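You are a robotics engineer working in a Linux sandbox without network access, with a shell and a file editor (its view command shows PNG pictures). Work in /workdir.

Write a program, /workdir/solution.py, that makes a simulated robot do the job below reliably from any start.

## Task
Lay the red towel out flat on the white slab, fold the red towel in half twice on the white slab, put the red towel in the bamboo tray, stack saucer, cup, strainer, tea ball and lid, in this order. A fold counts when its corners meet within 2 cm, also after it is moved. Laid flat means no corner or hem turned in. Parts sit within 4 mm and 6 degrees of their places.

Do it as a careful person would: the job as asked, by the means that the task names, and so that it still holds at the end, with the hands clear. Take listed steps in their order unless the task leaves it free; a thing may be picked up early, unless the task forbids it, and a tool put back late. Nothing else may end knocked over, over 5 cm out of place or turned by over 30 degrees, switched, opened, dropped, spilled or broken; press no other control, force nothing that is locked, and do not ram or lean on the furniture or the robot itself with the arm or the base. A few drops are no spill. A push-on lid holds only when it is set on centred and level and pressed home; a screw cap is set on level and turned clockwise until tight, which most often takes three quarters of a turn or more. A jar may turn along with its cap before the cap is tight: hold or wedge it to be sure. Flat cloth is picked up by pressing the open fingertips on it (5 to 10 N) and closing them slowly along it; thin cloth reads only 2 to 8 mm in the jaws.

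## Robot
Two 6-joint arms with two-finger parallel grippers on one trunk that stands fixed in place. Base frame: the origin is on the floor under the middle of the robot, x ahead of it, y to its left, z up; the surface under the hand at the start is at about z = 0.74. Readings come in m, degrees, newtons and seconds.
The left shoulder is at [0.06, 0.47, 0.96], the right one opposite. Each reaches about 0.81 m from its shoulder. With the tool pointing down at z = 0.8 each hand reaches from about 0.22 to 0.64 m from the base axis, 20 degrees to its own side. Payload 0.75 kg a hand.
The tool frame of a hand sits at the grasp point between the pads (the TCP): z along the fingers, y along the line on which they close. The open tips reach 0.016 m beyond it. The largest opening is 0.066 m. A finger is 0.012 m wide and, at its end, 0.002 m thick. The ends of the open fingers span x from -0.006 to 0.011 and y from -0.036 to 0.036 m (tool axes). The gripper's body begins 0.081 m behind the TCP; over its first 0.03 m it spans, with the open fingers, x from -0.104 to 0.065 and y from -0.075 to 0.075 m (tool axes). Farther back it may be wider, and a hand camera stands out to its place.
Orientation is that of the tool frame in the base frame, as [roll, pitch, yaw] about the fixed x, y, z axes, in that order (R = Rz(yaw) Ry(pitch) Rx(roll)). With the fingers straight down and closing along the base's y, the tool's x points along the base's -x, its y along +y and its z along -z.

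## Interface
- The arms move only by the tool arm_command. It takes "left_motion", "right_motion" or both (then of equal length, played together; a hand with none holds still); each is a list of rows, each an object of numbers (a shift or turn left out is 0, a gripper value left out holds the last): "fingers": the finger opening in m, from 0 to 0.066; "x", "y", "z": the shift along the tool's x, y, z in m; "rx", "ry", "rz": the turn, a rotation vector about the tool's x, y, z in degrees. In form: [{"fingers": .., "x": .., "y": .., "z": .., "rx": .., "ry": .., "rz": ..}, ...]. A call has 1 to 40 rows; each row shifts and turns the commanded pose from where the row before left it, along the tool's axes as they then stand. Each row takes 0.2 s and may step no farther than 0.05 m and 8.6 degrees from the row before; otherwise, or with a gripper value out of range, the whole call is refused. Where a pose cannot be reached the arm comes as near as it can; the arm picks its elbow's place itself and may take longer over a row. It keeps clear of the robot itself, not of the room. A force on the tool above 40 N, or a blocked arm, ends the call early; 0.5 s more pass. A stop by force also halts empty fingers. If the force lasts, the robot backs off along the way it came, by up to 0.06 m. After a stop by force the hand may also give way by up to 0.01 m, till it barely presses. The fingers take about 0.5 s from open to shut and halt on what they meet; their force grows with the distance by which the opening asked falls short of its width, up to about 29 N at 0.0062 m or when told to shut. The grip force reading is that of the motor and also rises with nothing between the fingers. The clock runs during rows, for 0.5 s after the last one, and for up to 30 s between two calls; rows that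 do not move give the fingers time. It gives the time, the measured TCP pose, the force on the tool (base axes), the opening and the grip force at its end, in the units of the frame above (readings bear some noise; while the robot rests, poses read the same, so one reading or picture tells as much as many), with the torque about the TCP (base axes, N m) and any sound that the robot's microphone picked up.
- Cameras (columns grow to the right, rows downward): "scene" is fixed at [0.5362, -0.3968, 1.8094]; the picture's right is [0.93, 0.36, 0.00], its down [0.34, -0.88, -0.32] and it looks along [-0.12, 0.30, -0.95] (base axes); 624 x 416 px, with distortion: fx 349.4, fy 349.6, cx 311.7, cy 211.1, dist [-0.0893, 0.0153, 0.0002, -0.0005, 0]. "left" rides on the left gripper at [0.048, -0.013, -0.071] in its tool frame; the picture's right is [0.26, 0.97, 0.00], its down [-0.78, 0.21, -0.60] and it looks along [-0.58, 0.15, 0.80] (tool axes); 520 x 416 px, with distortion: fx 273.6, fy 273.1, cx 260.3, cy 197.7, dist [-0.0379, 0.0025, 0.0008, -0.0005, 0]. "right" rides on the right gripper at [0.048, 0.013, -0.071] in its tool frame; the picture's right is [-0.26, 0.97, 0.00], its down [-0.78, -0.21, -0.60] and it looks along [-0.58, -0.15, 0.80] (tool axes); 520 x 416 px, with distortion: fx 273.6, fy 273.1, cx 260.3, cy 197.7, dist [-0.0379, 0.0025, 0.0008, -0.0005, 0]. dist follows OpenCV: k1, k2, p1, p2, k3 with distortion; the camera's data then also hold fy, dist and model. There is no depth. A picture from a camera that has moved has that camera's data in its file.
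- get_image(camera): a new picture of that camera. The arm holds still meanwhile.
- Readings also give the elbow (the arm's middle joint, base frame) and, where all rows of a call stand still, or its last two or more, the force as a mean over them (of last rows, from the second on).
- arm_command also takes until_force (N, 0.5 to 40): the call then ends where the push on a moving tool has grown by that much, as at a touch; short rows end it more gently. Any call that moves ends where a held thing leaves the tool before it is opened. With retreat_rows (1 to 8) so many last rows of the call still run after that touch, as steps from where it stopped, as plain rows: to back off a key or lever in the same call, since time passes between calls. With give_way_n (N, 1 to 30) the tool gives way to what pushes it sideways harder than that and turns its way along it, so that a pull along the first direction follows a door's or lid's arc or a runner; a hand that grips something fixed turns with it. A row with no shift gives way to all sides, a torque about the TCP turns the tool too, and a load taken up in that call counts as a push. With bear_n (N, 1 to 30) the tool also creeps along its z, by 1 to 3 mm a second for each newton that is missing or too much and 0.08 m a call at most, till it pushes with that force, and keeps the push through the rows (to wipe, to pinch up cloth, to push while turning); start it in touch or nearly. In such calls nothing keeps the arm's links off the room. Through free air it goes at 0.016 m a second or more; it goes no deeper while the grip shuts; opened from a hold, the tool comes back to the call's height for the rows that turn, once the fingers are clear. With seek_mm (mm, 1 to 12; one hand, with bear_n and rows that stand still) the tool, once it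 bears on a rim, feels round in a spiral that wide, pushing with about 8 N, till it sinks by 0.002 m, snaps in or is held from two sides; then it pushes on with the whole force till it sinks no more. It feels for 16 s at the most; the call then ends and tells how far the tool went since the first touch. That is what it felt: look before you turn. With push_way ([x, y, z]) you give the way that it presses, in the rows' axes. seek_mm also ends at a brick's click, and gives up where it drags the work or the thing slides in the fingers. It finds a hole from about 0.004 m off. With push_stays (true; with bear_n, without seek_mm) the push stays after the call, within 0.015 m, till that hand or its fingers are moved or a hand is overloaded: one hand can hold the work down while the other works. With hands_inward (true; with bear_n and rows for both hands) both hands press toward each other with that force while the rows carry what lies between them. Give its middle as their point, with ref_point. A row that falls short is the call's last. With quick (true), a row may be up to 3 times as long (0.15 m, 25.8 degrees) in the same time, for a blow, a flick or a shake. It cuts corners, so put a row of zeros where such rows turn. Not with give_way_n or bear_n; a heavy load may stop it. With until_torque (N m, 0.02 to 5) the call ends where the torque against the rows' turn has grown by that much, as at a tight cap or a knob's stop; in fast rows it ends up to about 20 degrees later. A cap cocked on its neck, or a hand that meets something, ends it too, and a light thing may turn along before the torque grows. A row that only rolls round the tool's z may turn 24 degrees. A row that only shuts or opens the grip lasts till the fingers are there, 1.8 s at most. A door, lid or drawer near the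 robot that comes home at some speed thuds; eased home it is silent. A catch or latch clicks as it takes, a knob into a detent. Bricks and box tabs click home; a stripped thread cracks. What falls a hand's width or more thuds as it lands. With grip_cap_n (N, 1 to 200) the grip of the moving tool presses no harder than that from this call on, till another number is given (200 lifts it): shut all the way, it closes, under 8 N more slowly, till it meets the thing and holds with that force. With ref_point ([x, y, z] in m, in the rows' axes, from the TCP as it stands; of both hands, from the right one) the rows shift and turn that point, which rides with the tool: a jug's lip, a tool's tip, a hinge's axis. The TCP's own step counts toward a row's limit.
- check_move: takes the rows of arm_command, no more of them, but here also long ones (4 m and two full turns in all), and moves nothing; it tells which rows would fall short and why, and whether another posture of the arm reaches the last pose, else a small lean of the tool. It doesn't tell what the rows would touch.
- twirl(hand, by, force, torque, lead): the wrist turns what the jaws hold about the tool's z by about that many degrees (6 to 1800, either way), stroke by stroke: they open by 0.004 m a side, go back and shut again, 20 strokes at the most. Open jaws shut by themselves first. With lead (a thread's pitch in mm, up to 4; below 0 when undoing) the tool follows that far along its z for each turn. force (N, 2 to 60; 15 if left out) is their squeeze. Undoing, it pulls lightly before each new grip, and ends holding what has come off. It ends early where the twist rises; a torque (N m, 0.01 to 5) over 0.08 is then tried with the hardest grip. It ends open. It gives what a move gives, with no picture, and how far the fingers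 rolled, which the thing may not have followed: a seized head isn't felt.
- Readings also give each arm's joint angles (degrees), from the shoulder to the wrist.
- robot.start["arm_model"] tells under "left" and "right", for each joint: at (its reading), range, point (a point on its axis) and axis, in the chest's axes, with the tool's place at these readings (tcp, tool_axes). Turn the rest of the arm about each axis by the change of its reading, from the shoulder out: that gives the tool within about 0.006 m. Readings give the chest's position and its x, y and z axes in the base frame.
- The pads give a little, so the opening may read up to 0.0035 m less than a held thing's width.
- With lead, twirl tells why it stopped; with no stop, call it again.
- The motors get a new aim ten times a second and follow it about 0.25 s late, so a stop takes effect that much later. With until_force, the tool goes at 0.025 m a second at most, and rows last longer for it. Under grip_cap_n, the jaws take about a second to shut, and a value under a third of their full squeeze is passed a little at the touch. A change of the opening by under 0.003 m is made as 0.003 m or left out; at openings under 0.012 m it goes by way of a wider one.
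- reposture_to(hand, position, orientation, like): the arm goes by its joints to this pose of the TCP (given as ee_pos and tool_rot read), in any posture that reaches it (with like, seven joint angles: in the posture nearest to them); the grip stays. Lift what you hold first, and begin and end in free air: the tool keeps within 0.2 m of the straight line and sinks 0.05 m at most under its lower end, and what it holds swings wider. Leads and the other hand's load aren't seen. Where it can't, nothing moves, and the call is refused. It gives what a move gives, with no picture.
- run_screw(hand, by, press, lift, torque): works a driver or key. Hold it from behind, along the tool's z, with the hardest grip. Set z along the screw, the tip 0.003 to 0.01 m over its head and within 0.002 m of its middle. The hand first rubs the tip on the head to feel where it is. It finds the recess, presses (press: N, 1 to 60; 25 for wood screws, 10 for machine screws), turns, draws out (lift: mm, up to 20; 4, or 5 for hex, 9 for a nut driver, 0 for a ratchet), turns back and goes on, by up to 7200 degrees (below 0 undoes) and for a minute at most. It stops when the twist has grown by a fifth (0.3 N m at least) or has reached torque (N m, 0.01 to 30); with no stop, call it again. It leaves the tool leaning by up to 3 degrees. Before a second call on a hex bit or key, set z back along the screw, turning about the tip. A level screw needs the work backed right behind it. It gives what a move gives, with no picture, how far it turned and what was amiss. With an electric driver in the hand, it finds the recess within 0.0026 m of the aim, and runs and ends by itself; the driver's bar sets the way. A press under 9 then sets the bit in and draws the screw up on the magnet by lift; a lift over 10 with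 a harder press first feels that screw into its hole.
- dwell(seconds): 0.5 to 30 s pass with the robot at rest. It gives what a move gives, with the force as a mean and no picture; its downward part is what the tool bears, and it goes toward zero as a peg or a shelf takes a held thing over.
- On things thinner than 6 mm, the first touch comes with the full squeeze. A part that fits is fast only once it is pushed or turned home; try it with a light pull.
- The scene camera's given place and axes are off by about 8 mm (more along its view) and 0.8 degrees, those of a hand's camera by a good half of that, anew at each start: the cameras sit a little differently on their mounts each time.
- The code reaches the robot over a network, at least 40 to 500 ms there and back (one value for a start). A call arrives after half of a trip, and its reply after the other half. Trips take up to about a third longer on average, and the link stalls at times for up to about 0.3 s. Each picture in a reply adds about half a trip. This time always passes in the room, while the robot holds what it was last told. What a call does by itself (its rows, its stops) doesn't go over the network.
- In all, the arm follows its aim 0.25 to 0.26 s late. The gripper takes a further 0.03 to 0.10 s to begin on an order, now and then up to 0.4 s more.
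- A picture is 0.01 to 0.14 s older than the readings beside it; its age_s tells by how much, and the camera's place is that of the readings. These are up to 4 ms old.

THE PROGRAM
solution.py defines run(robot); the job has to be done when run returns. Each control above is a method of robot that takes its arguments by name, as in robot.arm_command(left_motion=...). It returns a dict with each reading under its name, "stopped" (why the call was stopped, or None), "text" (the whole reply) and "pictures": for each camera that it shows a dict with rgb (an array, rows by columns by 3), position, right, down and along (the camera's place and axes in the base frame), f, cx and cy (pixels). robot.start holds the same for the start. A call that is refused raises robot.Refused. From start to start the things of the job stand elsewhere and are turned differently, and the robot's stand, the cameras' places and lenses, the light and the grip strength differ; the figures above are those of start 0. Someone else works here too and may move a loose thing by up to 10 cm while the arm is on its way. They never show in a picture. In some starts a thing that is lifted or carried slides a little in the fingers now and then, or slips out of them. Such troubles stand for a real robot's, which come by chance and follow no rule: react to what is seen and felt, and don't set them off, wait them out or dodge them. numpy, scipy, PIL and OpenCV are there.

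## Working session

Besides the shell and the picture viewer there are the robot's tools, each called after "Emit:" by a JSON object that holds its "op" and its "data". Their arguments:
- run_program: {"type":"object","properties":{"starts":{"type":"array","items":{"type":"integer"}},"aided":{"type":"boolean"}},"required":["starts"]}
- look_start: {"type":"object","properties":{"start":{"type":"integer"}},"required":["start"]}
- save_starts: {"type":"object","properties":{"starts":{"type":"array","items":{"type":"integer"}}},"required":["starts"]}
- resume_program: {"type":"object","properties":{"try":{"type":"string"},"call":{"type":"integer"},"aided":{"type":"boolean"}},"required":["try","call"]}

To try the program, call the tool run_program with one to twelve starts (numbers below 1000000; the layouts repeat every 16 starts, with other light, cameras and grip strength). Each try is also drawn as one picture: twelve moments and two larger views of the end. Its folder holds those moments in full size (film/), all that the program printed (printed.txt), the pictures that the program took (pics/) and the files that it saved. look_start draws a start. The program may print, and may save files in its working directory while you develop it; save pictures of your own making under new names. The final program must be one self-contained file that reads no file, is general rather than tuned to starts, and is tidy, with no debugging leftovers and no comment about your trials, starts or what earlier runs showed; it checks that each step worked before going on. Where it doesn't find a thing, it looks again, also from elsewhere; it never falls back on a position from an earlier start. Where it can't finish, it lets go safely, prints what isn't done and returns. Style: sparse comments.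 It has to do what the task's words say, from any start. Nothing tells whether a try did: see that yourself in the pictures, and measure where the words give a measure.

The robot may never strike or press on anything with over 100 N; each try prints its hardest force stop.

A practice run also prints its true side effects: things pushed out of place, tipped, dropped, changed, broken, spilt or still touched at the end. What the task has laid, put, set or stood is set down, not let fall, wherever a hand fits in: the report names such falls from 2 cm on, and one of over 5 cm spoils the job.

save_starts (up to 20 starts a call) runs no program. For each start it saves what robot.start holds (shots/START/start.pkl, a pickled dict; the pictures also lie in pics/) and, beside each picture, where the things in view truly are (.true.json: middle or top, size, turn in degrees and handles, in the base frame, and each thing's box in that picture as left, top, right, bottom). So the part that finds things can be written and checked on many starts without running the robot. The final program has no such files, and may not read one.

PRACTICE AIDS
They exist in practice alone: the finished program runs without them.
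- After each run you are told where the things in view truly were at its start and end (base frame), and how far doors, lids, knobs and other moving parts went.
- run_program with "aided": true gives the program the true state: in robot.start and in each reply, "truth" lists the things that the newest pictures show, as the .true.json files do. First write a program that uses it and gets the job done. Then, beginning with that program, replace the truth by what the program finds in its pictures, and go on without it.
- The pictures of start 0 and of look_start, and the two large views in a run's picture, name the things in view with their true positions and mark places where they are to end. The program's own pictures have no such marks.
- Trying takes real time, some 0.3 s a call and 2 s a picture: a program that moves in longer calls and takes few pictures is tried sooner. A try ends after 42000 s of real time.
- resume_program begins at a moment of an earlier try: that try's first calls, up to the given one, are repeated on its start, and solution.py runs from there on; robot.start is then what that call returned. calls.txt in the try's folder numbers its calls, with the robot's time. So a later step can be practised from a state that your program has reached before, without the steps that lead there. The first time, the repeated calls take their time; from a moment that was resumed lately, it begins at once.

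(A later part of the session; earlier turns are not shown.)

```bash
cd /workdir && cat src/calib.py src/cloth.py src/towel.py
```

```text
def robust_fit(misses, z, scale, rounds=2):
    """Gauss-Newton on misses(z) with outliers played down; z is in units of its prior spread."""
    for _ in range(rounds):
        r = misses(z)
        J = np.array([(misses(z + 1e-3 * e) - r) / 1e-3 for e in np.eye(len(z))]).T
        w = 1 / (scale ** 2 + r ** 2)
        z = z - np.linalg.solve(J.T @ (J * w[:, None]) + np.eye(len(z)), J.T @ (w * r) + z)
    return z


def some(indices, most):
    return indices[np.linspace(0, len(indices) - 1, min(len(indices), most)).astype(int)]


def finger_lines():
    """Outline of the open fingers' ends in tool axes, as the hand camera sees it."""
    lines = [((14.0, 14.7, -14.0), (7.9, 1.9, 16.0)), ((8.35, 0, 15.8), (-2.2, 0, 15.9)), ((-2.2, 0, 15.9), (-11.9, 2.7, -14.0))]
    return [[(np.array(p) / 1000 + [0, OPEN / 2, 0]) * [1, side, 1] for p in line[::side]] for side in (-1, 1) for line in lines]


def calibrate(rig, scene, shots):
    """Fits joint offsets, camera mounts and the slab's place to the slab's edges and the fingers' outline."""
    found = find_slab(scene, rig.table)
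    if found is None:
        raise Trouble('the white slab was not found')
    arm = np.r_[0.015, 0.008, 0.008, 0.035, 0.02, 0.05, [0.007] * 3, [0.006] * 3, 0.3, [0.003] * 3]
    prior = np.r_[0.03, 0.03, 0.03, 0.01, 0.0005, 0.0005, [0.01] * 3, [0.015] * 3, 0.3, arm, arm]
    own = {rig.left: slice(13, 29), rig.right: slice(29, 45)}
    mounts, outlines = {}, {}
    for h in rig.hands:
        view, q = next((v, q) for v, q in shots if v.hand is h)
        _, _, tcp, R = h.links(q)
        mounts[h] = (R.T @ (view.p - tcp), R.T @ view.R)
        backdrop = np.max([v.rgb.max(2) for v, _ in shots if v.hand is h], 0).astype(np.float32)
        points, normals = edge_points(cv2.GaussianBlur(backdrop, (0, 0), 1.0), 15)
        outlines[h] = (view, view.sights(points), -normals)
    sources = [(v, q, (v, v.sights(e[0]), e[1])) for v, q in [(scene, None)] + shots for e in [slab_edges(v)]]

    def mount(x, h):
        return mounts[h][0] + x[own[h]][6:9], turned(x[own[h]][9:12]) @ mounts[h][1]

    def corners(x):
        return rectangle(found[0] + x[:2], found[1] + x[2], SLAB + x[4:6], rig.table + x[3])

    def cases(x):
        """Camera place and axes, the edge shift of its optics, the lines it sees and its edge points."""
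        c = corners(x)
        sides = list(zip(c, np.roll(c, -1, 0)))
        for view, q, edges in sources:
            if q is None:
                yield view.p + x[6:9], turned(x[9:12]) @ view.R, x[12], sides, edges
            else:
                y, (p, R) = x[own[view.hand]], mount(x, view.hand)
                _, _, tcp, Rt = view.hand.links(q + y[:6])
                yield tcp + y[13:] + Rt @ p, Rt @ R, y[12], sides, edges
        for h in rig.hands:
            yield *mount(x, h), 0.0, FINGER, outlines[h]

    z = np.zeros(len(prior))
    for gate, scale in ((45, 10), (25, 5), (12, 2), (5, 1), (2.5, 0.6), (1.5, 0.5)):
        picks = []
        for k, (p, R, _, lines, (view, sights, normals)) in enumerate(cases(z * prior)):
            picks.append([])
            for j, (a, b) in enumerate(lines):
                miss, normal = off_line(p, R, sights, a, b)
                rays = sights @ R.T
                across = np.cross(rays, np.cross(b - a, a - p))
                along = (across @ (p - a)) / (across @ (b - a) + 1e-12)
                fits = np.nonzero((np.abs(miss) * view.f < gate) & (normals @ normal > 0.95) & (along > 0.04) & (along < 0.96))[0]
                if len(fits) >= 8 and (k < len(sources) or gate < 20):
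                    picks[-1].append((j, sights[some(fits, 20 if k < len(sources) else 8)]))

        def misses(z):
            return np.concatenate([off_line(p, R, sights, *lines[j])[0] * edges[0].f - shift
                                   for (p, R, shift, lines, edges), pick in zip(cases(z * prior), picks) for j, sights in pick])

        z = robust_fit(misses, z, scale)
    x, left = z * prior, misses(z)
    for h in rig.hands:
        seen = sum(len(pick) for (v, _, _), pick in zip(sources, picks) if v.hand is h)
        if seen < 10 or np.median(np.abs(left)) > 0.5:
            raise Trouble('the cameras could not be matched to the slab')
    for h in rig.hands:
        h.offset, h.shift, h.mount = x[own[h]][:6], x[own[h]][13:], mount(x, h)
    for h in (None, *rig.hands):
        views = [v for v, _, _ in sources if v.hand is h]
        whites = [sample(v.rgb.astype(np.float32), points + 5 * normals) for v in views for points, normals in [slab_edges(v)]]
        rig.white[h] = np.median(np.concatenate(whites), 0)
    for h in rig.hands:
        dark = np.max([v.rgb.max(2) for v, _ in shots if v.hand is h], 0) < 0.5 * rig.white[h].max()
        parts = ndimage.label(dark)[0]
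        h.fingers = ndimage.binary_dilation(ndimage.binary_fill_holes(np.isin(parts, parts[-1]) & dark), iterations=4)
    rig.scene = (scene.p + x[6:9], turned(x[9:12]) @ scene.R)
    scene.p, scene.R = rig.scene
    rig.slab, rig.slab_yaw = corners(x).mean(0), found[1] + x[2]
    rig.table = rig.slab[2]
    rig.report = (x, left, [len(p) for p in picks]) #D


FINGER = finger_lines()
SURVEY = [(0.26, 0.22, 1.08, -20, 0), (0.52, 0.24, 1.02, -125, 0), (0.33, 0.17, 0.93, -45, 0),
          (0.36, 0.30, 1.03, -50, -18), (0.42, 0.15, 1.0, -80, 25), (0.27, 0.20, 1.0, 15, 0)]


def park(rig, hands=None):
    goals = {h: ([0.27, 0.5 * h.side, 1.03], tool(0), OPEN) for h in hands or rig.hands}
    if any(np.linalg.norm(h.tip - goal[0]) > 0.03 for h, goal in goals.items()):
        rig.go(goals)


def survey(rig):
    park(rig)
    scene, shots = rig.look(), []
    for x, y, z, yaw, tilt in SURVEY:
        rig.go({h: ([x, y * h.side, z], tool(yaw * h.side, tilt)) for h in rig.hands}, rest=1)
        shots += [(rig.look(h), h.q) for h in rig.hands]
    calibrate(rig, scene, shots)
    return scene, shots


# ---------------------------------------------------------------- seeing the towel

LONG, SHORT = 0.39, 0.27


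def redness(rgb):
    r, g, b = np.moveaxis(rgb, -1, 0)
    return (r - g - 1.35 * np.maximum(g - b, 0)) / (r + 0.08)


class Top:
    """What a view shows of a level square, as seen from above: rows run along x, columns along y."""

    def __init__(self, view, centre, half, step):
        self.view, self.step, self.origin = view, step, np.asarray(centre, float) - [half, half, 0]
        n = int(2 * half / step)
        pixels = view.pixels(self.places(np.stack(np.meshgrid(np.arange(n), np.arange(n)), -1))).astype(np.float32)
        self.rgb = cv2.remap(view.rgb, pixels, None, cv2.INTER_LINEAR).astype(np.float32) / view.white
        self.seen = cv2.remap(view.clear, pixels, None, cv2.INTER_NEAREST) > 0

    @cached_property
    def open(self):
        return self.shaped(self.seen, cv2.MORPH_ERODE, 0.008)

    @cached_property
    def red(self):
        return redness(self.rgb)

    @cached_property
    def cloth(self):
        pink = self.shaped((self.red > 0.075) & (self.rgb[..., 0] - self.rgb[..., 1] > 0.03) & self.seen, cv2.MORPH_OPEN, 0.002)
        red = self.shaped(pink & (self.red > 0.3), cv2.MORPH_OPEN, 0.004)
        return ndimage.binary_fill_holes(ndimage.binary_propagation(red, mask=self.shaped(pink, cv2.MORPH_CLOSE, 0.012)))

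    @cached_property
    def points(self):
        return self.places(np.argwhere(self.cloth)[:, ::-1])

    @cached_property
    def rim(self):
        """Points of the cloth's outline where it is in plain view, and the ways into the cloth from them."""
        pieces = [np.zeros((2, 0, 3))]
        for line in self.outlines():
            inward = np.cross(UP, np.roll(line, -5, 0) - np.roll(line, 5, 0)) / 0.01
            pieces.append(np.array([line, inward])[:, self.value(self.open, line) > 0.99])
        return np.concatenate(pieces, 1)

    def shaped(self, mask, how, width):
        n = int(width / self.step) | 1
        disc = cv2.getStructuringElement(cv2.MORPH_ELLIPSE, (n, n))
        return cv2.morphologyEx(mask.astype(np.uint8), how, disc, borderType=cv2.BORDER_CONSTANT, borderValue=0) > 0

    def places(self, pixels):
        pixels = np.asarray(pixels, float)
        return self.origin + self.step * np.stack([pixels[..., 1], pixels[..., 0], 0 * pixels[..., 0]], -1)

    def pixels(self, places):
        return (np.asarray(places, float) - self.origin)[..., 1::-1] / self.step

    def value(self, image, places):
        return sample(image.astype(np.float32), self.pixels(places))

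    def outlines(self):
        """Of each piece of cloth, counter-clockwise, a point a millimetre."""
        for line in cv2.findContours(self.cloth.astype(np.uint8), cv2.RETR_EXTERNAL, cv2.CHAIN_APPROX_NONE)[0]:
            if cv2.contourArea(line) * self.step ** 2 > 5e-4:
                line = self.places(ndimage.gaussian_filter1d(line[:, 0].astype(float), 0.8, axis=0, mode='wrap'))
                line = np.r_[line, line[:1]]
                way = np.r_[0, np.cumsum(np.linalg.norm(np.diff(line, axis=0), axis=1))]
                yield np.array([np.interp(np.arange(0, way[-1], 0.001), way, k) for k in line.T]).T

    def grain(self, places):
        """Heading of the stripes there, up to a quarter turn, and how clear it is."""
        smooth = cv2.GaussianBlur(self.red, (0, 0), 0.0008 / self.step)
        slope = self.value(cv2.Sobel(smooth, -1, 0, 1), places) + 1j * self.value(cv2.Sobel(smooth, -1, 1, 0), places)
        total = np.sum(slope ** 4 / (np.abs(slope) ** 2 + 1e-9))
        return np.degrees(np.angle(total)) / 4, abs(total) / (np.sum(np.abs(slope) ** 2) + 1e-9)


def angles_of(line, span):
    """The inner angle at each point of an outline, between the points that many before and after it."""
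    ahead, behind = np.roll(line, -span, 0) - line, np.roll(line, span, 0) - line
    return np.degrees(np.arctan2(np.cross(ahead, behind)[:, 2], np.sum(ahead * behind, 1))) % 360


def straight(points):
    """Middle and direction of the line through the points, and how far they stray from it."""
    middle = points.mean(0)
    way = np.linalg.svd(points - middle)[2][0]
    way *= np.sign(way @ (points[-1] - points[0]))
    return middle, way, float(np.sqrt(np.mean(np.cross(points - middle, way)[:, 2] ** 2)))


class Corner:
    """Where two straight edges of the outline meet. flaw is under 1 for a corner of the towel; ear is how much of its tip is missing."""

    def __init__(self, top, line, k):
        legs = [line[(k + s * np.arange(16, 46)) % len(line)] for s in (1, -1)]
        legs = [leg[top.value(top.open, leg) > 0.99] for leg in legs]
        self.flaw, self.point = np.inf, line[k]
        if min(map(len, legs)) < 12:
            return
        (p, a, bent_a), (q, b, bent_b) = map(straight, legs)
        self.point = p + a * np.cross(q - p, b)[2] / (np.cross(a, b)[2] + 1e-9)
        self.edges, self.inward = (a, b), unit(a + b)
        self.ear = float(np.linalg.norm(line - self.point, axis=1).min())
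        steps = np.arange(0.008, 0.05, 0.001)
        inside = self.point + steps[:, None, None] * a + steps[:, None] * b
        grain, clear = top.grain(inside[top.value(top.cloth & top.open, inside) > 0.99])
        self.flaws = np.array([abs(np.degrees(np.arccos(np.clip(a @ b, -1, 1))) - 90) / 20, max(bent_a, bent_b) / 0.002, self.ear / 0.022,
                               abs(wrap(grain - heading(self.inward) - 45, 90)) / 14, (1 - clear) / 0.7])
        self.flaw = float(self.flaws.max() + 0.1 * self.flaws.sum()) / 1.3


def find_corners(top):
    found = []
    for line in top.outlines():
        angle = angles_of(line, 28)
        peaks = (angle < 135) & (angle == ndimage.minimum_filter1d(angle, 35, mode='wrap')) & (top.value(top.open, line) > 0.99)
        found += [Corner(top, line, k) for k in np.nonzero(peaks)[0]]
    return sorted((c for c in found if c.flaw < 3), key=lambda c: c.flaw)


def box_of(top):
    """Corners of the least rectangle round the cloth, counter-clockwise."""
    box = np.array([at(p, top.origin[2]) for p in cv2.boxPoints(cv2.minAreaRect(top.points[:, :2].astype(np.float32)))])
    return box if np.cross(box[1] - box[0], box[2] - box[1])[2] > 0 else box[::-1]


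class Sheet:
    """The cloth as a four-cornered shape of this size (across, along the heading about yaw).

    Corners run counter-clockwise from the far left one, and each side follows its corner.
    lack is what each side falls short of its length, waist the same between the sides (along, across); depth runs through the middle."""

    def __init__(self, top, size=(LONG, SHORT), yaw=0.0):
        line, box = max(top.outlines(), key=len), box_of(top)
        self.share = len(top.points) * top.step ** 2 / np.prod(size)
        self.yaw = yaw + wrap(heading(box[1] - box[0]) - yaw, 90)
        ends = [int(np.argmax(line @ direction(self.yaw + turn))) for turn in (45, 135, 225, 315)]
        sides = [np.roll(line, -a, 0)[:(b - a) % len(line) + 1] - line[a] for a, b in zip(ends, np.roll(ends, -1))]
        self.corners, self.angles = line[ends], ndimage.minimum_filter1d(angles_of(line, 20), 9, mode='wrap')[ends]
        self.lack = np.tile(size[::-1], 2) - [np.linalg.norm(side[-1]) for side in sides]
        self.dents = np.array([np.abs(np.cross(side, unit(side[-1]))[:, 2]).max() for side in sides])
        self.lines = [straight(start + side[len(side) // 6:len(side) - len(side) // 6])[:2] for start, side in zip(self.corners, sides)]
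        self.waist = [size[1 - k] - abs((self.lines[1 - k][0] - self.lines[3 - k][0]) @ direction(self.yaw + 90 * k)) for k in (0, 1)]
        far = line - self.lines[3][0]
        self.depth = np.cross(self.lines[3][1], far)[np.abs(far @ self.lines[3][1]) < 0.03, 2].max(initial=0)
        k = int(size[0] > size[1])
        self.yaw = yaw + wrap(heading(self.lines[k][1] - self.lines[k + 2][1]) - yaw, 90)
        self.middle = at(sum((self.lines[1 - k][0] + self.lines[3 - k][0]) @ way / 2 * way for k in (0, 1) for way in [direction(self.yaw + 90 * k)]), line[0, 2])
        along, across = (line @ about_z(np.radians(self.yaw))).T[:2]
        self.excess = np.array([[np.ptp(a[np.abs(b - spot) < 0.008]) - length for spot in np.linspace(b.max() - 0.022, b.min() + 0.022, 4)]
                                for a, b, length in ((along, across, size[1]), (across, along, size[0]))])
        print('   sheet %.3f yaw %.0f' % (self.share, self.yaw), self.angles.round(), (self.lack * 1000).round(), (self.dents * 1000).round(), (np.array(self.waist) * 1000).round(), round(self.depth * 1000)) #D


def edge_between(left, right):
    """Middle, heading into the cloth and width."""
    return (left + right) / 2, heading(left - right) - 90, dist(left, right)


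# ---------------------------------------------------------------- handling the towel

BITE = 0.022        # how far inside a corner the fingers close


def holds(h):
    return 0.0007 < h.gap < 0.016


def other(rig, h):
    return rig.right if h is rig.left else rig.left


def nearer_hand(rig, p):
    return min(rig.hands, key=lambda h: dist(h.shoulder, p))


def nearest_x(rig):
    return max(rig.slab[0] - 0.2, 0.245)


def has_room(rig, points):
    """Whether a hand there keeps clear of the robot's stand and the tea things."""
    return (points[..., 0] > nearest_x(rig) - 0.015) & (points[..., 1] < rig.border - 0.03)


def carry(h, p, tilt=0.0, yaw=None):
    p = np.array(p, float)
    return p, h.lean(p, yaw, tilt)


def draw(rig, path, **options):
    """Moves hands that hold the towel through these poses. Raises Slip if one loses it."""
    for _ in range(3):
        played = rig.go({h: [poses[h] for poses in path] for h in path[0]}, **options)
        if not all(holds(h) for h in path[0]):
            print('   SLIP', [(h.gap, h.tip) for h in path[0]]) #D
            raise Slip
        if played:
            break
        path = path[int(np.argmin([sum(np.linalg.norm(h.tip - poses[h][0]) for h in poses) for poses in path])):]


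def overview(rig):
    top = Top(rig.look(), rig.slab + [0, -0.1, 0.001], 0.56, 0.002)
    if not top.cloth.any():
        raise Trouble('the towel was not found')
    return top


def stand_back(rig):
    """An overview with the hands out of the way. Notes how far the tea things reach onto the slab."""
    park(rig)
    top = overview(rig)
    dark = (top.rgb[..., 0] < 0.6) & top.seen & ~top.shaped(top.cloth, cv2.MORPH_DILATE, 0.012)
    slab = cv2.fillConvexPoly(np.zeros(dark.shape, np.uint8), top.pixels(rectangle(rig.slab, rig.slab_yaw, SLAB, 0)).astype(np.int32), 1)
    patches, count = ndimage.label(top.shaped(dark & (slab > 0), cv2.MORPH_OPEN, 0.014))
    spans = [top.places(np.argwhere(patches == k + 1)[:, ::-1])[:, 1] - rig.slab[1] for k in range(count)]
    rig.border = rig.slab[1] + max(min([0.24] + [y.min() for y in spans if y.max() > 0.235]), 0.12)
    return top


def facing(h, p, distance=0.12):
    """A pose from which the open fingers point at p."""
    tools = [tool(h.bearing(p), tilt) for tilt in sorted(range(-40, 60, 2), key=abs)]
    R = next((R for R in tools if h.reaches(p - distance * R[:, 2], R, 4)), None)
    if R is None:
        raise Slip
    return p - distance * R[:, 2], R, OPEN


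def hover(rig, spots):
    """A close view of each hand's spot."""
    rig.go({h: facing(h, at(p, rig.table)) for h, p in spots.items()})
    return {h: Top(rig.look(h), at(p, rig.table + 0.001), 0.15, 0.001) for h, p in spots.items()}


def squeeze(rig, hands):
    """Jaws that meet soft cloth early stop with little force; shut anew, they press it flat."""
    for _ in range(2):
        weak = [h for h in hands if holds(h) and h.grip < 12]
        if weak:
            rig.go({h: (None, None, h.gap + 0.003) for h in weak}, free=False)
            rig.go({h: (None, None, 0) for h in weak}, rest=1, free=False)


def pinch(rig, poses, force=1.0):
    """Gathers the cloth with the fingertips on the table, and eases off to shut them."""
    rig.go({h: [(p + 0.05 * UP, R, OPEN), (p + 0.012 * UP, R)] for h, (p, R) in poses.items()})
    rig.settle(poses, 0.002)
    rig.go({h: (p - 0.002 * UP, R) for h, (p, R) in poses.items()}, step=0.005, free=False)
    down = {h: h.aim for h in poses}
    e1 = {h: h.tip - poses[h][0] for h in poses} #D
    for _ in range(3):
        rows = int(max(h.gap for h in poses) / 0.009) + 1
        if rig.send({h: [(h.pushing(down[h], -force * UP), w) for w in [None, *np.linspace(h.gap, 0.014, rows + 1)[1:]]] for h in poses}, free=False):
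            break
    for _ in range(3):
        if rig.send({h: [(down[h], 0)] * 2 for h in poses}, free=False):
            break
    g0 = {h: (h.gap, h.grip) for h in poses} #D
    squeeze(rig, poses)
    for h in poses: print('  pinch', h.name, poses[h][0][:2], 'tilt %.0f' % np.degrees(np.arccos(-poses[h][1][2, 2])), 'down', (e1[h] * 1000).round(1), 'shut', ((h.tip - poses[h][0]) * 1000).round(1), 'gap', h.gap, h.grip, g0[h], 't', rig.last['clock']) #D
    return all(holds(h) for h in poses)


def let_go(rig, hands):
    rig.go({h: [(None, None, max(h.gap, 0.012)), (None, None, max(h.gap, 0.024)), (h.tip + 0.05 * UP,),
                (*carry(h, at(h.tip, max(h.tip[2] + 0.05, rig.table + 0.12))), OPEN)] for h in hands}, step=0.02)


def put_down(rig):
    """Draws what the hands hold down onto the table and lets go."""
    holding = [h for h in rig.hands if holds(h)]
    for hands in [h for h in rig.hands if h not in holding], holding:
        if hands and hands is holding and hands[0].tip[2] > rig.table + 0.04:
            middle = np.mean([h.tip for h in hands], 0)
            end = at([0.3 if middle[0] > 0.42 else 0.5, 0.06 * sum(h.side for h in hands) - 0.02], rig.table + 0.03)
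            rig.go({h: (h.tip + end - middle,) for h in hands}, step=0.02, free=False)
        if hands:
            rig.fingers(hands, 0.03)
            rig.go({h: (at(h.tip, max(h.tip[2], rig.table + 0.14)),) for h in hands})
            park(rig, hands)


def slide(rig, start, goal, spots):
    """Moves the towel from start to goal (centre, heading) under fingertips pressed on each hand's spot (ahead, left)."""
    def poses(share, height):
        centre, yaw = (a + share * (b - a) for a, b in zip(start, goal))
        places = {h: at(centre + ahead * direction(yaw) + left * direction(yaw + 90), rig.table + height) for h, (ahead, left) in spots.items()}
        return {h: (p, h.ease(p, tool(yaw - (start[1] + goal[1]) / 2 - 45 * h.side), 1), 0.03) for h, p in places.items()}

    for height in (0.08, 0.015):
        rig.go(poses(0, height))
    rig.go(poses(0, -0.004), step=0.006, free=False)
    rig.go({h: [poses(share, -0.004)[h] for share in (0.33, 0.67, 1)] for h in spots}, step=0.01, free=False)
    rig.go(poses(1, 0.06), step=0.015)


def pull(rig, sheet, shift):
    """Draws the spread towel along the table by its leading side. Gives it as it lies then."""
    centre, spot = sheet.corners.mean(0), unit(at(shift, 0)) * [0.07, 0.15, 0]
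    slide(rig, (centre, 0.0), (centre + shift + 0.008 * unit(shift), 0.0), {nearer_hand(rig, centre + spot + shift): spot[:2]})
    return Sheet(stand_back(rig))
```

```bash
cd /workdir && cat src/flat.py src/tray.py
```

```text
# ---------------------------------------------------------------- laying the towel flat

DIAGONAL = float(np.hypot(LONG, SHORT))


def lane(rig):
    """Where the middle between the hands keeps clear of the tea things."""
    return min(rig.slab[1] - 0.02, rig.border - 0.25, 0.02)


def near_hem(rig):
    return max(rig.slab[0] - 0.195, 0.275)


def end_of(rig, top, way):
    """The cloth's farthest point that way with room for a hand, and the way into the cloth from there."""
    cloth = top.points
    free = cloth[has_room(rig, cloth)]
    if not len(free):
        raise Slip
    point = free[np.argmax(free @ way)]
    return point, unit(cloth[np.linalg.norm(cloth - point, axis=1) < 0.045].mean(0) - point)


def straddling(rig, h, p, inward):
    """A pose with the fingertips level, on both sides of the line from p inward as nearly as the arm can."""
    p = at(p, rig.table)
    off = wrap(heading(inward) - h.bearing(p), 180)
    for share in np.linspace(1, 0, 10):
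        yaw = h.bearing(p) + share * off
        tilt = h.tilt_for(p, yaw)
        if tilt is not None and abs(tilt) <= (20 if share else 46):
            return p, tool(yaw, tilt)
    raise Slip


def take_open_corner(rig, top):
    """Grips a corner that lies open to view. Gives the hand, or None."""
    def handy(c, h):
        return has_room(rig, c.point) and dist(c.point + BITE * c.inward, h.shoulder) < 0.69

    for guess in [c for c in find_corners(top) if handy(c, nearer_hand(rig, c.point))][:3]:
        h = nearer_hand(rig, guess.point)
        park(rig, [other(rig, h)])
        for c in find_corners(hover(rig, {h: guess.point + BITE * guess.inward})[h]):
            if c.flaw < 1.2 and handy(c, h):
                if pinch(rig, {h: straddling(rig, h, c.point + (BITE + c.ear / 2) * c.inward, c.inward)}):
                    return h
                let_go(rig, [h])
                break


def take_end(rig, h, guess, way):
    """Grips the cloth at its farthest point that way."""
    for bite in (BITE, BITE + 0.01, BITE + 0.02):
        for _ in range(4):
            point, inward = end_of(rig, hover(rig, {h: guess})[h], way)
            guess, moved = point, dist(point, guess)
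            if moved < 0.03:
                break
        print('   end', point[:2], from_corner(rig, point)) #D
        if pinch(rig, {h: straddling(rig, h, point + bite * inward, inward)}):
            return
        let_go(rig, [h])
    raise Slip


def take_near_end(rig, top):
    way = unit([-1.0, -0.2, 0])
    point = end_of(rig, top, way)[0]
    h = nearer_hand(rig, point)
    park(rig, [other(rig, h)])
    take_end(rig, h, point, way)
    return h


def take_top_layer(rig, top):
    """A pinch in the middle of folded cloth takes its top layer alone."""
    middle = top.points[ndimage.distance_transform_edt(top.cloth)[top.cloth].argmax()]
    h, floor = nearer_hand(rig, middle), 0.006 * (rig.slab[1] - middle[1] > 0.33)
    for force in (2.0, 4.0, 6.0):
        if pinch(rig, {h: carry(h, at(middle, rig.table + floor + 0.003))}, force):
            return h
        let_go(rig, [h])
    raise Slip


def hang_length(rig, h):
    """How far the towel hangs down from this hand, as the other hand sees it."""
    watcher = other(rig, h)
    rig.go({watcher: carry(watcher, [0.36, 0.4 * watcher.side, rig.table + 0.24], 35, -100 * watcher.side)})
    view, drops = rig.look(watcher), np.arange(0.1, 0.5, 0.003)
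    pixels = view.pixels(h.tip - drops[:, None, None] * UP + np.arange(-0.12, 0.12, 0.003)[:, None] * direction(0))
    red = (redness(sample(view.rgb.astype(np.float32), pixels) / view.white) > 0.25) & view.within(pixels)
    patches, count = ndimage.label(ndimage.binary_dilation(ndimage.binary_opening(red), iterations=3))
    return drops[(patches == 1 + np.bincount(patches.ravel())[1:].argmax()).any(1)].max() if count else 0.3


def trail(rig, h):
    """Lets the towel hang out from the hand, and draws its tail out on the table. Gives its length, the tail's likely place and its way."""
    near = np.array([nearest_x(rig) + 0.02, min(-0.14 * h.side, rig.border - 0.06), rig.table])
    far = at([near[0] + 0.235, min(near[1] + 0.3 * h.side, rig.border - 0.08)], rig.table)
    draw(rig, [{h: carry(h, p, tilt)} for p, tilt in ((at(h.tip, max(h.tip[2], rig.table + 0.15)), 15),
                                                      (at((h.tip + near) / 2, rig.table + 0.47), 35), (near + 0.49 * UP, 45))])
    length = np.clip(hang_length(rig, h) + 0.02, 0.22, DIAGONAL - BITE)
    print('  hangs %.3f' % length, lowest(rig, h)) #D
    draw(rig, [{h: carry(h, near + share * (far - near) + (length - sunk) * UP, tilt)} for share, sunk, tilt in
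               ((0, -0.02, 45), (0.32, 0.025, 40), (0.74, 0.1, 35), (1, 0.18, 30))], step=0.02)
    return length, near + np.interp(length, (0.22, 0.35), (0.55, 0.37)) * (far - near), unit(near - far)


def abreast(rig, x, height, width, tilt):
    return {h: carry(h, [x, lane(rig) + h.side * width / 2, rig.table + height], tilt, -50 * h.side) for h in rig.hands}


def stretch(rig, height, least, most):
    """Draws the towel taut between the hands. Gives their distance."""
    x = nearest_x(rig) + 0.275
    draw(rig, [{h: carry(h, at(h.tip, max(h.tip[2], rig.table + 0.14)), 10) for h in rig.hands}, abreast(rig, x, height, least, 35)], step=0.025)
    for width in np.arange(least + 0.02, most + 0.001, 0.02):
        draw(rig, [abreast(rig, x, height, width, 35)], step=0.006, free=False)
        if width - dist(rig.left.tip, rig.right.tip) > 0.014:
            break
    print('  taut %.3f' % dist(rig.left.tip, rig.right.tip), held_corners(rig)) #D
    return dist(rig.left.tip, rig.right.tip)


def swing_down(rig, x, height, width):
    """Swings the towel that hangs from this height onto the table so that it trails, and draws it toward the robot up to x."""
    draw(rig, [abreast(rig, x + 0.24, height + rise, width, 35) for rise in (0.015, 0)], rest=4)
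    draw(rig, [abreast(rig, x + ahead, height - drop, width, tilt) for ahead, drop, tilt in
               ((0.31, -0.003, 35), (0.375, -0.006, 35), (0.26, 0.055, 30), (0.165, 0.145, 20), (0.115, 0.2, 15))], step=0.15, turn=20, quick=True)
    draw(rig, [abreast(rig, x + ahead, low, width + 0.004, tilt) for ahead, low, tilt in ((0.05, 0.04, 10), (0, 0.013, 3))], step=0.018)


def take_diagonal(rig, h):
    """Hung up by any point, the towel has a corner lowest. The hands take that in turn till they hold a diagonal, and lay it down."""
    for turn in range(6):
        length, tail, way = trail(rig, h)
        if length < 0.32:
            put_down_at = carry(h, at(h.tip, rig.table + 0.03))
            draw(rig, [{h: put_down_at}])
            let_go(rig, [h])
            tail = end_of(rig, stand_back(rig), way)[0]
            h = nearer_hand(rig, tail - [0, 0.08 * h.side, 0])
            take_end(rig, h, tail, way)
            continue
        take_end(rig, other(rig, h), tail, way)
        width = stretch(rig, 0.27, 0.34 if length > 0.4 else 0.26, 0.44)
        draw(rig, [abreast(rig, nearest_x(rig) + ahead, height, width - 0.01, tilt) for ahead, height, tilt in
                   ((0.315, 0.23, 35), (0.235, 0.16, 30), (0.075, 0.05, 10), (0.015, 0.015, 0))], step=0.02)
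        if width > DIAGONAL - 0.06 - 0.012 * turn:
            return
        let_go(rig, [h])
        park(rig, [h])
        h = other(rig, h)
    raise Slip


def peak_way(h):
    return unit([1.0, 0.6 * h.side, 0])


def take_long_edge(rig):
    """Laid down by its diagonal the towel has two peaks. The stripes tell the upper one, which the hand on its side takes."""
    top = overview(rig)
    middle = at((rig.left.tip + rig.right.tip) / 2, top.origin[2])
    grain = top.grain(middle + np.mgrid[0.05:0.125:0.002, -0.045:0.045:0.002, 0:1].reshape(3, -1).T)[0]
    peaks = {h: end_of(rig, top, peak_way(h))[0] for h in rig.hands}
    h = min(peaks, key=lambda h: abs(wrap(grain - heading(peaks[h] - other(rig, h).tip), 90)))
    let_go(rig, [h])
    take_end(rig, h, peaks[h], peak_way(h))


def lay_out(rig):
    swing_down(rig, near_hem(rig) + 0.025, 0.297, stretch(rig, 0.33, 0.28, 0.38) - 0.011)
    let_go(rig, rig.hands)


def sweep(rig, h, origin, yaw, pin, path, gap):
    """One hand holds the towel down at pin while this one's fingertips graze it along the same threads.

    Places are (way from origin toward yaw, way to this hand's side, height)."""
    holder = other(rig, h)

    def pose(hand, place, lift=0.0):
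        p = at(origin + place[0] * direction(yaw) + place[1] * direction(yaw + 90 * h.side), rig.table + place[2] + lift)
        p[:2] = max(p[0], 0.272), min(p[1], rig.border - 0.035)
        if hand is holder:
            return p, hand.lean(p, 0.3 * hand.bearing(p) - 63 * hand.side, 30), gap if pin[0] == 0 else 0.036
        along_hem = path[0][0] == path[1][0]
        R = tool(yaw - 90 * h.side, np.interp(place[1], (0.04, 0.19), (25, -10))) if along_hem else tool(yaw + 25 * h.side)
        return p, h.ease(p, R, 2), gap

    rig.go({holder: pose(holder, pin, 0.08), h: pose(h, path[0], 0.08)})
    rig.go({holder: pose(holder, pin), h: pose(h, path[0], 0.012)}, step=0.014, free=False)
    rig.go({holder: pose(holder, pin)}, rest=1, press=9)
    rig.go({h: [pose(h, place) for place in path]}, step=0.012, free=False)
    print('  swept', h.name, len(path), ((holder.tip - pose(holder, pin)[0]) * 1000).round(1), ((h.tip - h.goal[0]) * 1000).round(1)) #D
    rig.go({holder: pose(holder, pin, 0.08), h: pose(h, path[-1], 0.08)})


def sweep_out(rig, sheet, k, height):
    """Sweeps along the long hem over corner k, out over the left (4) or right side (5), or out over the near hem (6)."""
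    print('  HEM', k) #D
    if k < 4:
        side = 3 if k in (0, 3) else 1
        (middle, way), inside, end = sheet.lines[side], 0.026 * (2 - side), LONG / 2 + max(sheet.lack[side], 0) / 2 + 0.01
        if side == 1:
            middle, way = sheet.lines[3][0] - sheet.depth * direction(heading(sheet.lines[3][1]) - 90), sheet.lines[3][1]
        sweep(rig, rig.hands[k // 2], middle, heading(way) - 90, (inside, -0.13, 0), [(inside, 0.02 * side, height), (inside, end, height)], 0.036)
    elif k < 6:
        sweep(rig, rig.hands[k - 4], sheet.middle, sheet.yaw, (0, -0.12, 0), [(0, 0.06, height), (0, LONG / 2 + sheet.waist[1] / 2, height)], OPEN)
    else:
        (middle, way), start = sheet.lines[3], min(2 * (SHORT - sheet.depth) + 0.028, 0.09)
        sweep(rig, other(rig, nearer_hand(rig, middle)), middle, heading(way) - 90, (-0.026, -0.012, 0), [(start - SHORT, 0, height), (0.005 - SHORT, 0, height)], 0.06)


def close_corners(rig, sheet):
    """Where the corners lie as seen from close by, and which of them are turned in."""
    points, turned_in = sheet.corners.copy(), np.ones(4, bool)
    for pair in ((0, 2), (1, 3)):
        tops = hover(rig, {h: points[k] + 0.015 * unit(points.mean(0) - points[k]) for h, k in zip(rig.hands, pair)})
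        for h, k in zip(rig.hands, pair):
            c = next((c for c in find_corners(tops[h]) if dist(c.point, points[k]) < 0.035 and c.flaws[0] < 1.3), None)
            print('   corner', k, c and (round(c.ear * 1000, 1), c.flaws.round(1), from_corner(rig, c.point))) #D
            if c:
                points[k], turned_in[k] = c.point, c.ear > (0.011 if k in (1, 2) else 0.007)
    return points, turned_in


def iron(rig, points, hump):
    """Strokes the near corners flat with the outer fingertips, and bends them back against their curl."""
    def poses(*path):
        goals = {}
        for h, k in zip(rig.hands, (1, 2)):
            inward = unit(unit(points[k - 1] - points[k]) + unit(points[k + 1] - points[k]))
            R = h.ease(points[k], tool(heading(inward) + 90 * h.side))
            goals[h] = [(at(points[k] + (inside + gap / 2) * inward, rig.table + height), R, gap) for inside, height, gap in path]
        return goals

    rig.go(poses((0.04, 0.06, 0.05), (0.04, 0.012, 0.05)))
    rig.settle(rig.hands)
    rig.go(poses((0.024, 0.006, 0.05), (0.012, 0.003, 0.05), (0.005, 0.001, 0.05)), step=0.006, free=False)
    print('   iron', [((h.tip - h.goal[0]) * 1000).round(1) for h in rig.hands]) #D
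    rig.go(poses((0.005, 0, 0.05), (0.005, 0, 0.05), (0.005 + hump, 0, 0.05 - hump)), press=2.5)
    rig.go(poses((0.005 + hump, 0.05, 0.05 - hump)), step=0.015)


def square_up(rig, sheet):
    """Slides the towel to where both hands can work on it. Gives it as it lies then."""
    middle, yaw, _ = edge_between(*sheet.corners[[0, 3]])
    goal = at([near_hem(rig) + SHORT, lane(rig)], middle[2])
    if abs(yaw) > 11:
        slide(rig, (middle, yaw), (goal, 0.0), {h: (-0.11, 0.13 * h.side) for h in rig.hands})
        return Sheet(stand_back(rig))
    return pull(rig, sheet, goal - middle) if dist(middle, goal) > 0.035 else sheet


def onto_slab(rig, sheet):
    if abs(sheet.yaw) > 11 or abs(sheet.middle[0] - near_hem(rig) - SHORT / 2) > 0.035:
        sheet = square_up(rig, sheet)
    for _ in range(2):
        spots = (sheet.corners - rig.slab) @ about_z(rig.slab_yaw)
        room = at(np.array(SLAB) / 2 - 0.004, 1)
        shift = np.maximum(-room - spots.min(0), 0) + np.minimum(room - spots.max(0), 0)
        shift[1] = min(shift[1], rig.border - 0.015 - sheet.corners[:, 1].max())
        if np.linalg.norm(shift) > 0.007:
            sheet = pull(rig, sheet, shift)
    return sheet


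def smooth(rig):
    """Sweeps out the worst corner or side, ever closer to the table, for as long as that helps. Gives the flat towel's corners."""
    before, vain, last = np.full(7, np.inf), np.zeros(7, int), None
    for steps_left in range(11, -1, -1):
        sheet = Sheet(stand_back(rig))
        if sheet.share < 0.7 or abs(sheet.lack[3]) > 0.09:
            break
        sheet = onto_slab(rig, sheet) if sheet.share > 0.955 else square_up(rig, sheet)
        flaws = np.maximum(sheet.lack, 0) + 0.5 * sheet.dents
        faults = np.r_[flaws + np.roll(flaws, 1) + 0.001 * np.maximum(sheet.angles - 105, 0), [2 * sheet.waist[1]] * 2, 8 * (SHORT - 0.006 - sheet.depth)]
        if sheet.share > 0.955 and sheet.lack.max() < 0.025 and sheet.dents.max() < 0.02:
            points, turned_in = close_corners(rig, sheet)
            short = np.tile([SHORT, LONG], 2) - np.linalg.norm(points - np.roll(points, -1, 0), axis=1)
            print('   short', (short * 1000).round()) #D
            if not turned_in.any() and max(*short, *sheet.waist) < 0.013 and sheet.dents.max() < 0.016:
                for hump in (0, 0.01): #D
                    iron(rig, points, hump); overview(rig) #D
                    tops = hover(rig, {h: points[k] + 0.015 * unit(points.mean(0) - points[k]) for h, k in zip(rig.hands, (1, 2))}) #D
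                    print('   IRONED', hump, [next((round(c.ear * 1000, 1) for c in find_corners(tops[h]) if dist(c.point, points[k]) < 0.035), None) for h, k in zip(rig.hands, (1, 2))]) #D
                return points
            faults[:4] += 0.06 * turned_in
        if last is not None:
            vain[last] += faults[last] > 0.8 * before[last]
        worth = faults * [0.7, 1, 1, 0.7, 1, 1, 1] * (vain < [2, 2, 2, 2, 1, 1, 2]) * 0.7 ** vain
        last, before = int(worth.argmax()), faults
        if worth[last] < 0.45 * faults.max() or not steps_left:
            break
        sweep_out(rig, sheet, last, 0.0008 if vain[last] else 0.002)
    raise Slip


def flatten(rig, folded):
    top = stand_back(rig)
    if Sheet(top).share < 0.9 or not folded:
        take_diagonal(rig, take_open_corner(rig, top) or take_near_end(rig, top) if not folded else take_top_layer(rig, top))
        take_long_edge(rig)
        lay_out(rig)
    return smooth(rig)


# ---------------------------------------------------------------- the tray

TRAY, WALL = (0.26, 0.2), 0.007


def find_box(top, mask, size):
    """Centre and heading of the rectangle of this size that mask fills best, and how well (1 at most)."""
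    n = len(mask)
    inner = tuple(int(round(s / top.step)) | 1 for s in size[::-1])
    outer = tuple(s + 2 * int(0.012 / top.step) for s in inner)
    best = (-1.0, None, 0.0)
    for steps in (np.arange(-88.0, 90, 4), np.arange(-3, 3.1, 0.5)):
        for yaw in best[2] + steps:
            M = cv2.getRotationMatrix2D((n / 2, n / 2), -yaw, 1)
            level = cv2.warpAffine(mask.astype(np.float32), M, (n, n))
            a, b = (cv2.boxFilter(level, -1, k, normalize=False, borderType=cv2.BORDER_CONSTANT) for k in (inner, outer))
            score = a / np.prod(inner) - 0.5 * (b - a) / (np.prod(outer) - np.prod(inner))
            if score.max() > best[0]:
                spot = np.argwhere(score > score.max() - 0.005).mean(0)
                best = (score.max(), top.places(cv2.invertAffineTransform(M) @ [spot[1], spot[0], 1]), yaw)
    return best[1], wrap(best[2] + 30, 180) - 30, best[0]


def tray_in(view, around):
    top = Top(view, around + 0.018 * UP, 0.4, 0.003)
    wood = top.seen & bamboo(cv2.GaussianBlur(top.rgb, (0, 0), 1))
    filled = ndimage.binary_fill_holes(top.shaped(wood | top.cloth, cv2.MORPH_CLOSE, 0.012))
    filled &= ndimage.distance_transform_edt(~top.shaped(wood, cv2.MORPH_OPEN, 0.009)) * top.step < 0.09
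    centre, yaw, fit = find_box(top, np.where(top.seen, filled * (1 - 0.3 * top.cloth), 0.4), TRAY)
    print('   tray', centre, yaw, round(fit, 2)) #D
    return (at(centre, around[2]), yaw) if fit > 0.55 else None


def find_tray(rig):
    """Centre of the tray and heading of its long side."""
    h, beside = rig.right, rig.slab - [0, 0.38, 0]
    rough = tray_in(rig.look(), beside)
    spots = [rough[0] if rough else beside, beside + [0.1, -0.12, 0], beside + [0, 0.15, 0]]
    for _ in range(6):
        spot = spots.pop(0)
        rig.go({h: (*carry(h, spot + [-0.08, 0, 0.33], 0, 0), OPEN)}, rest=1)
        found = tray_in(rig.look(h), spot)
        if found and dist(found[0], spot) < 0.04:
            return found
        spots = [found[0]] + spots if found else spots + [spot]
    raise Trouble('the tray was not found')


def slide_tray(rig, goal, within):
    """Draws the tray by the middle of its right rim to goal (centre, heading). Gives where it took it from."""
    h, first = rig.right, None
    for _ in range(5):
        now = find_tray(rig)
        if dist(now[0], goal[0]) < within and abs(now[1] - goal[1]) < 6:
            return first or now
        stages = [[a + share * (b - a) for a, b in zip(now, goal)] for share in np.linspace(0, 1, 5)]
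        (p, R), *path = [(c - (TRAY[1] - WALL) / 2 * direction(yaw + 90) + 0.011 * UP, tool(yaw)) for c, yaw in stages]
        rig.go({h: [(p + 0.1 * UP, R, 0.036), (p + 0.03 * UP,)]})
        rig.settle([h], 0.003)
        rig.go({h: (p,)}, step=0.012, free=False)
        rig.fingers([h], 0)
        if 0.003 < h.gap < 0.012:
            first = first or now
            rig.go({h: [(p + 0.002 * UP, R) for p, R in path]}, step=0.02, turn=4, free=False)
        rig.fingers([h], 0.024)
        rig.go({h: (h.goal[0] + 0.1 * UP,)})
    raise Trouble('the tray could not be moved')


def aside(rig):
    """The tray's place while the towel is worked on."""
    return np.array([max(rig.slab[0] - 0.1, 0.36), min(-0.52, rig.slab[1] - 0.48), rig.table]), TOWARD
```

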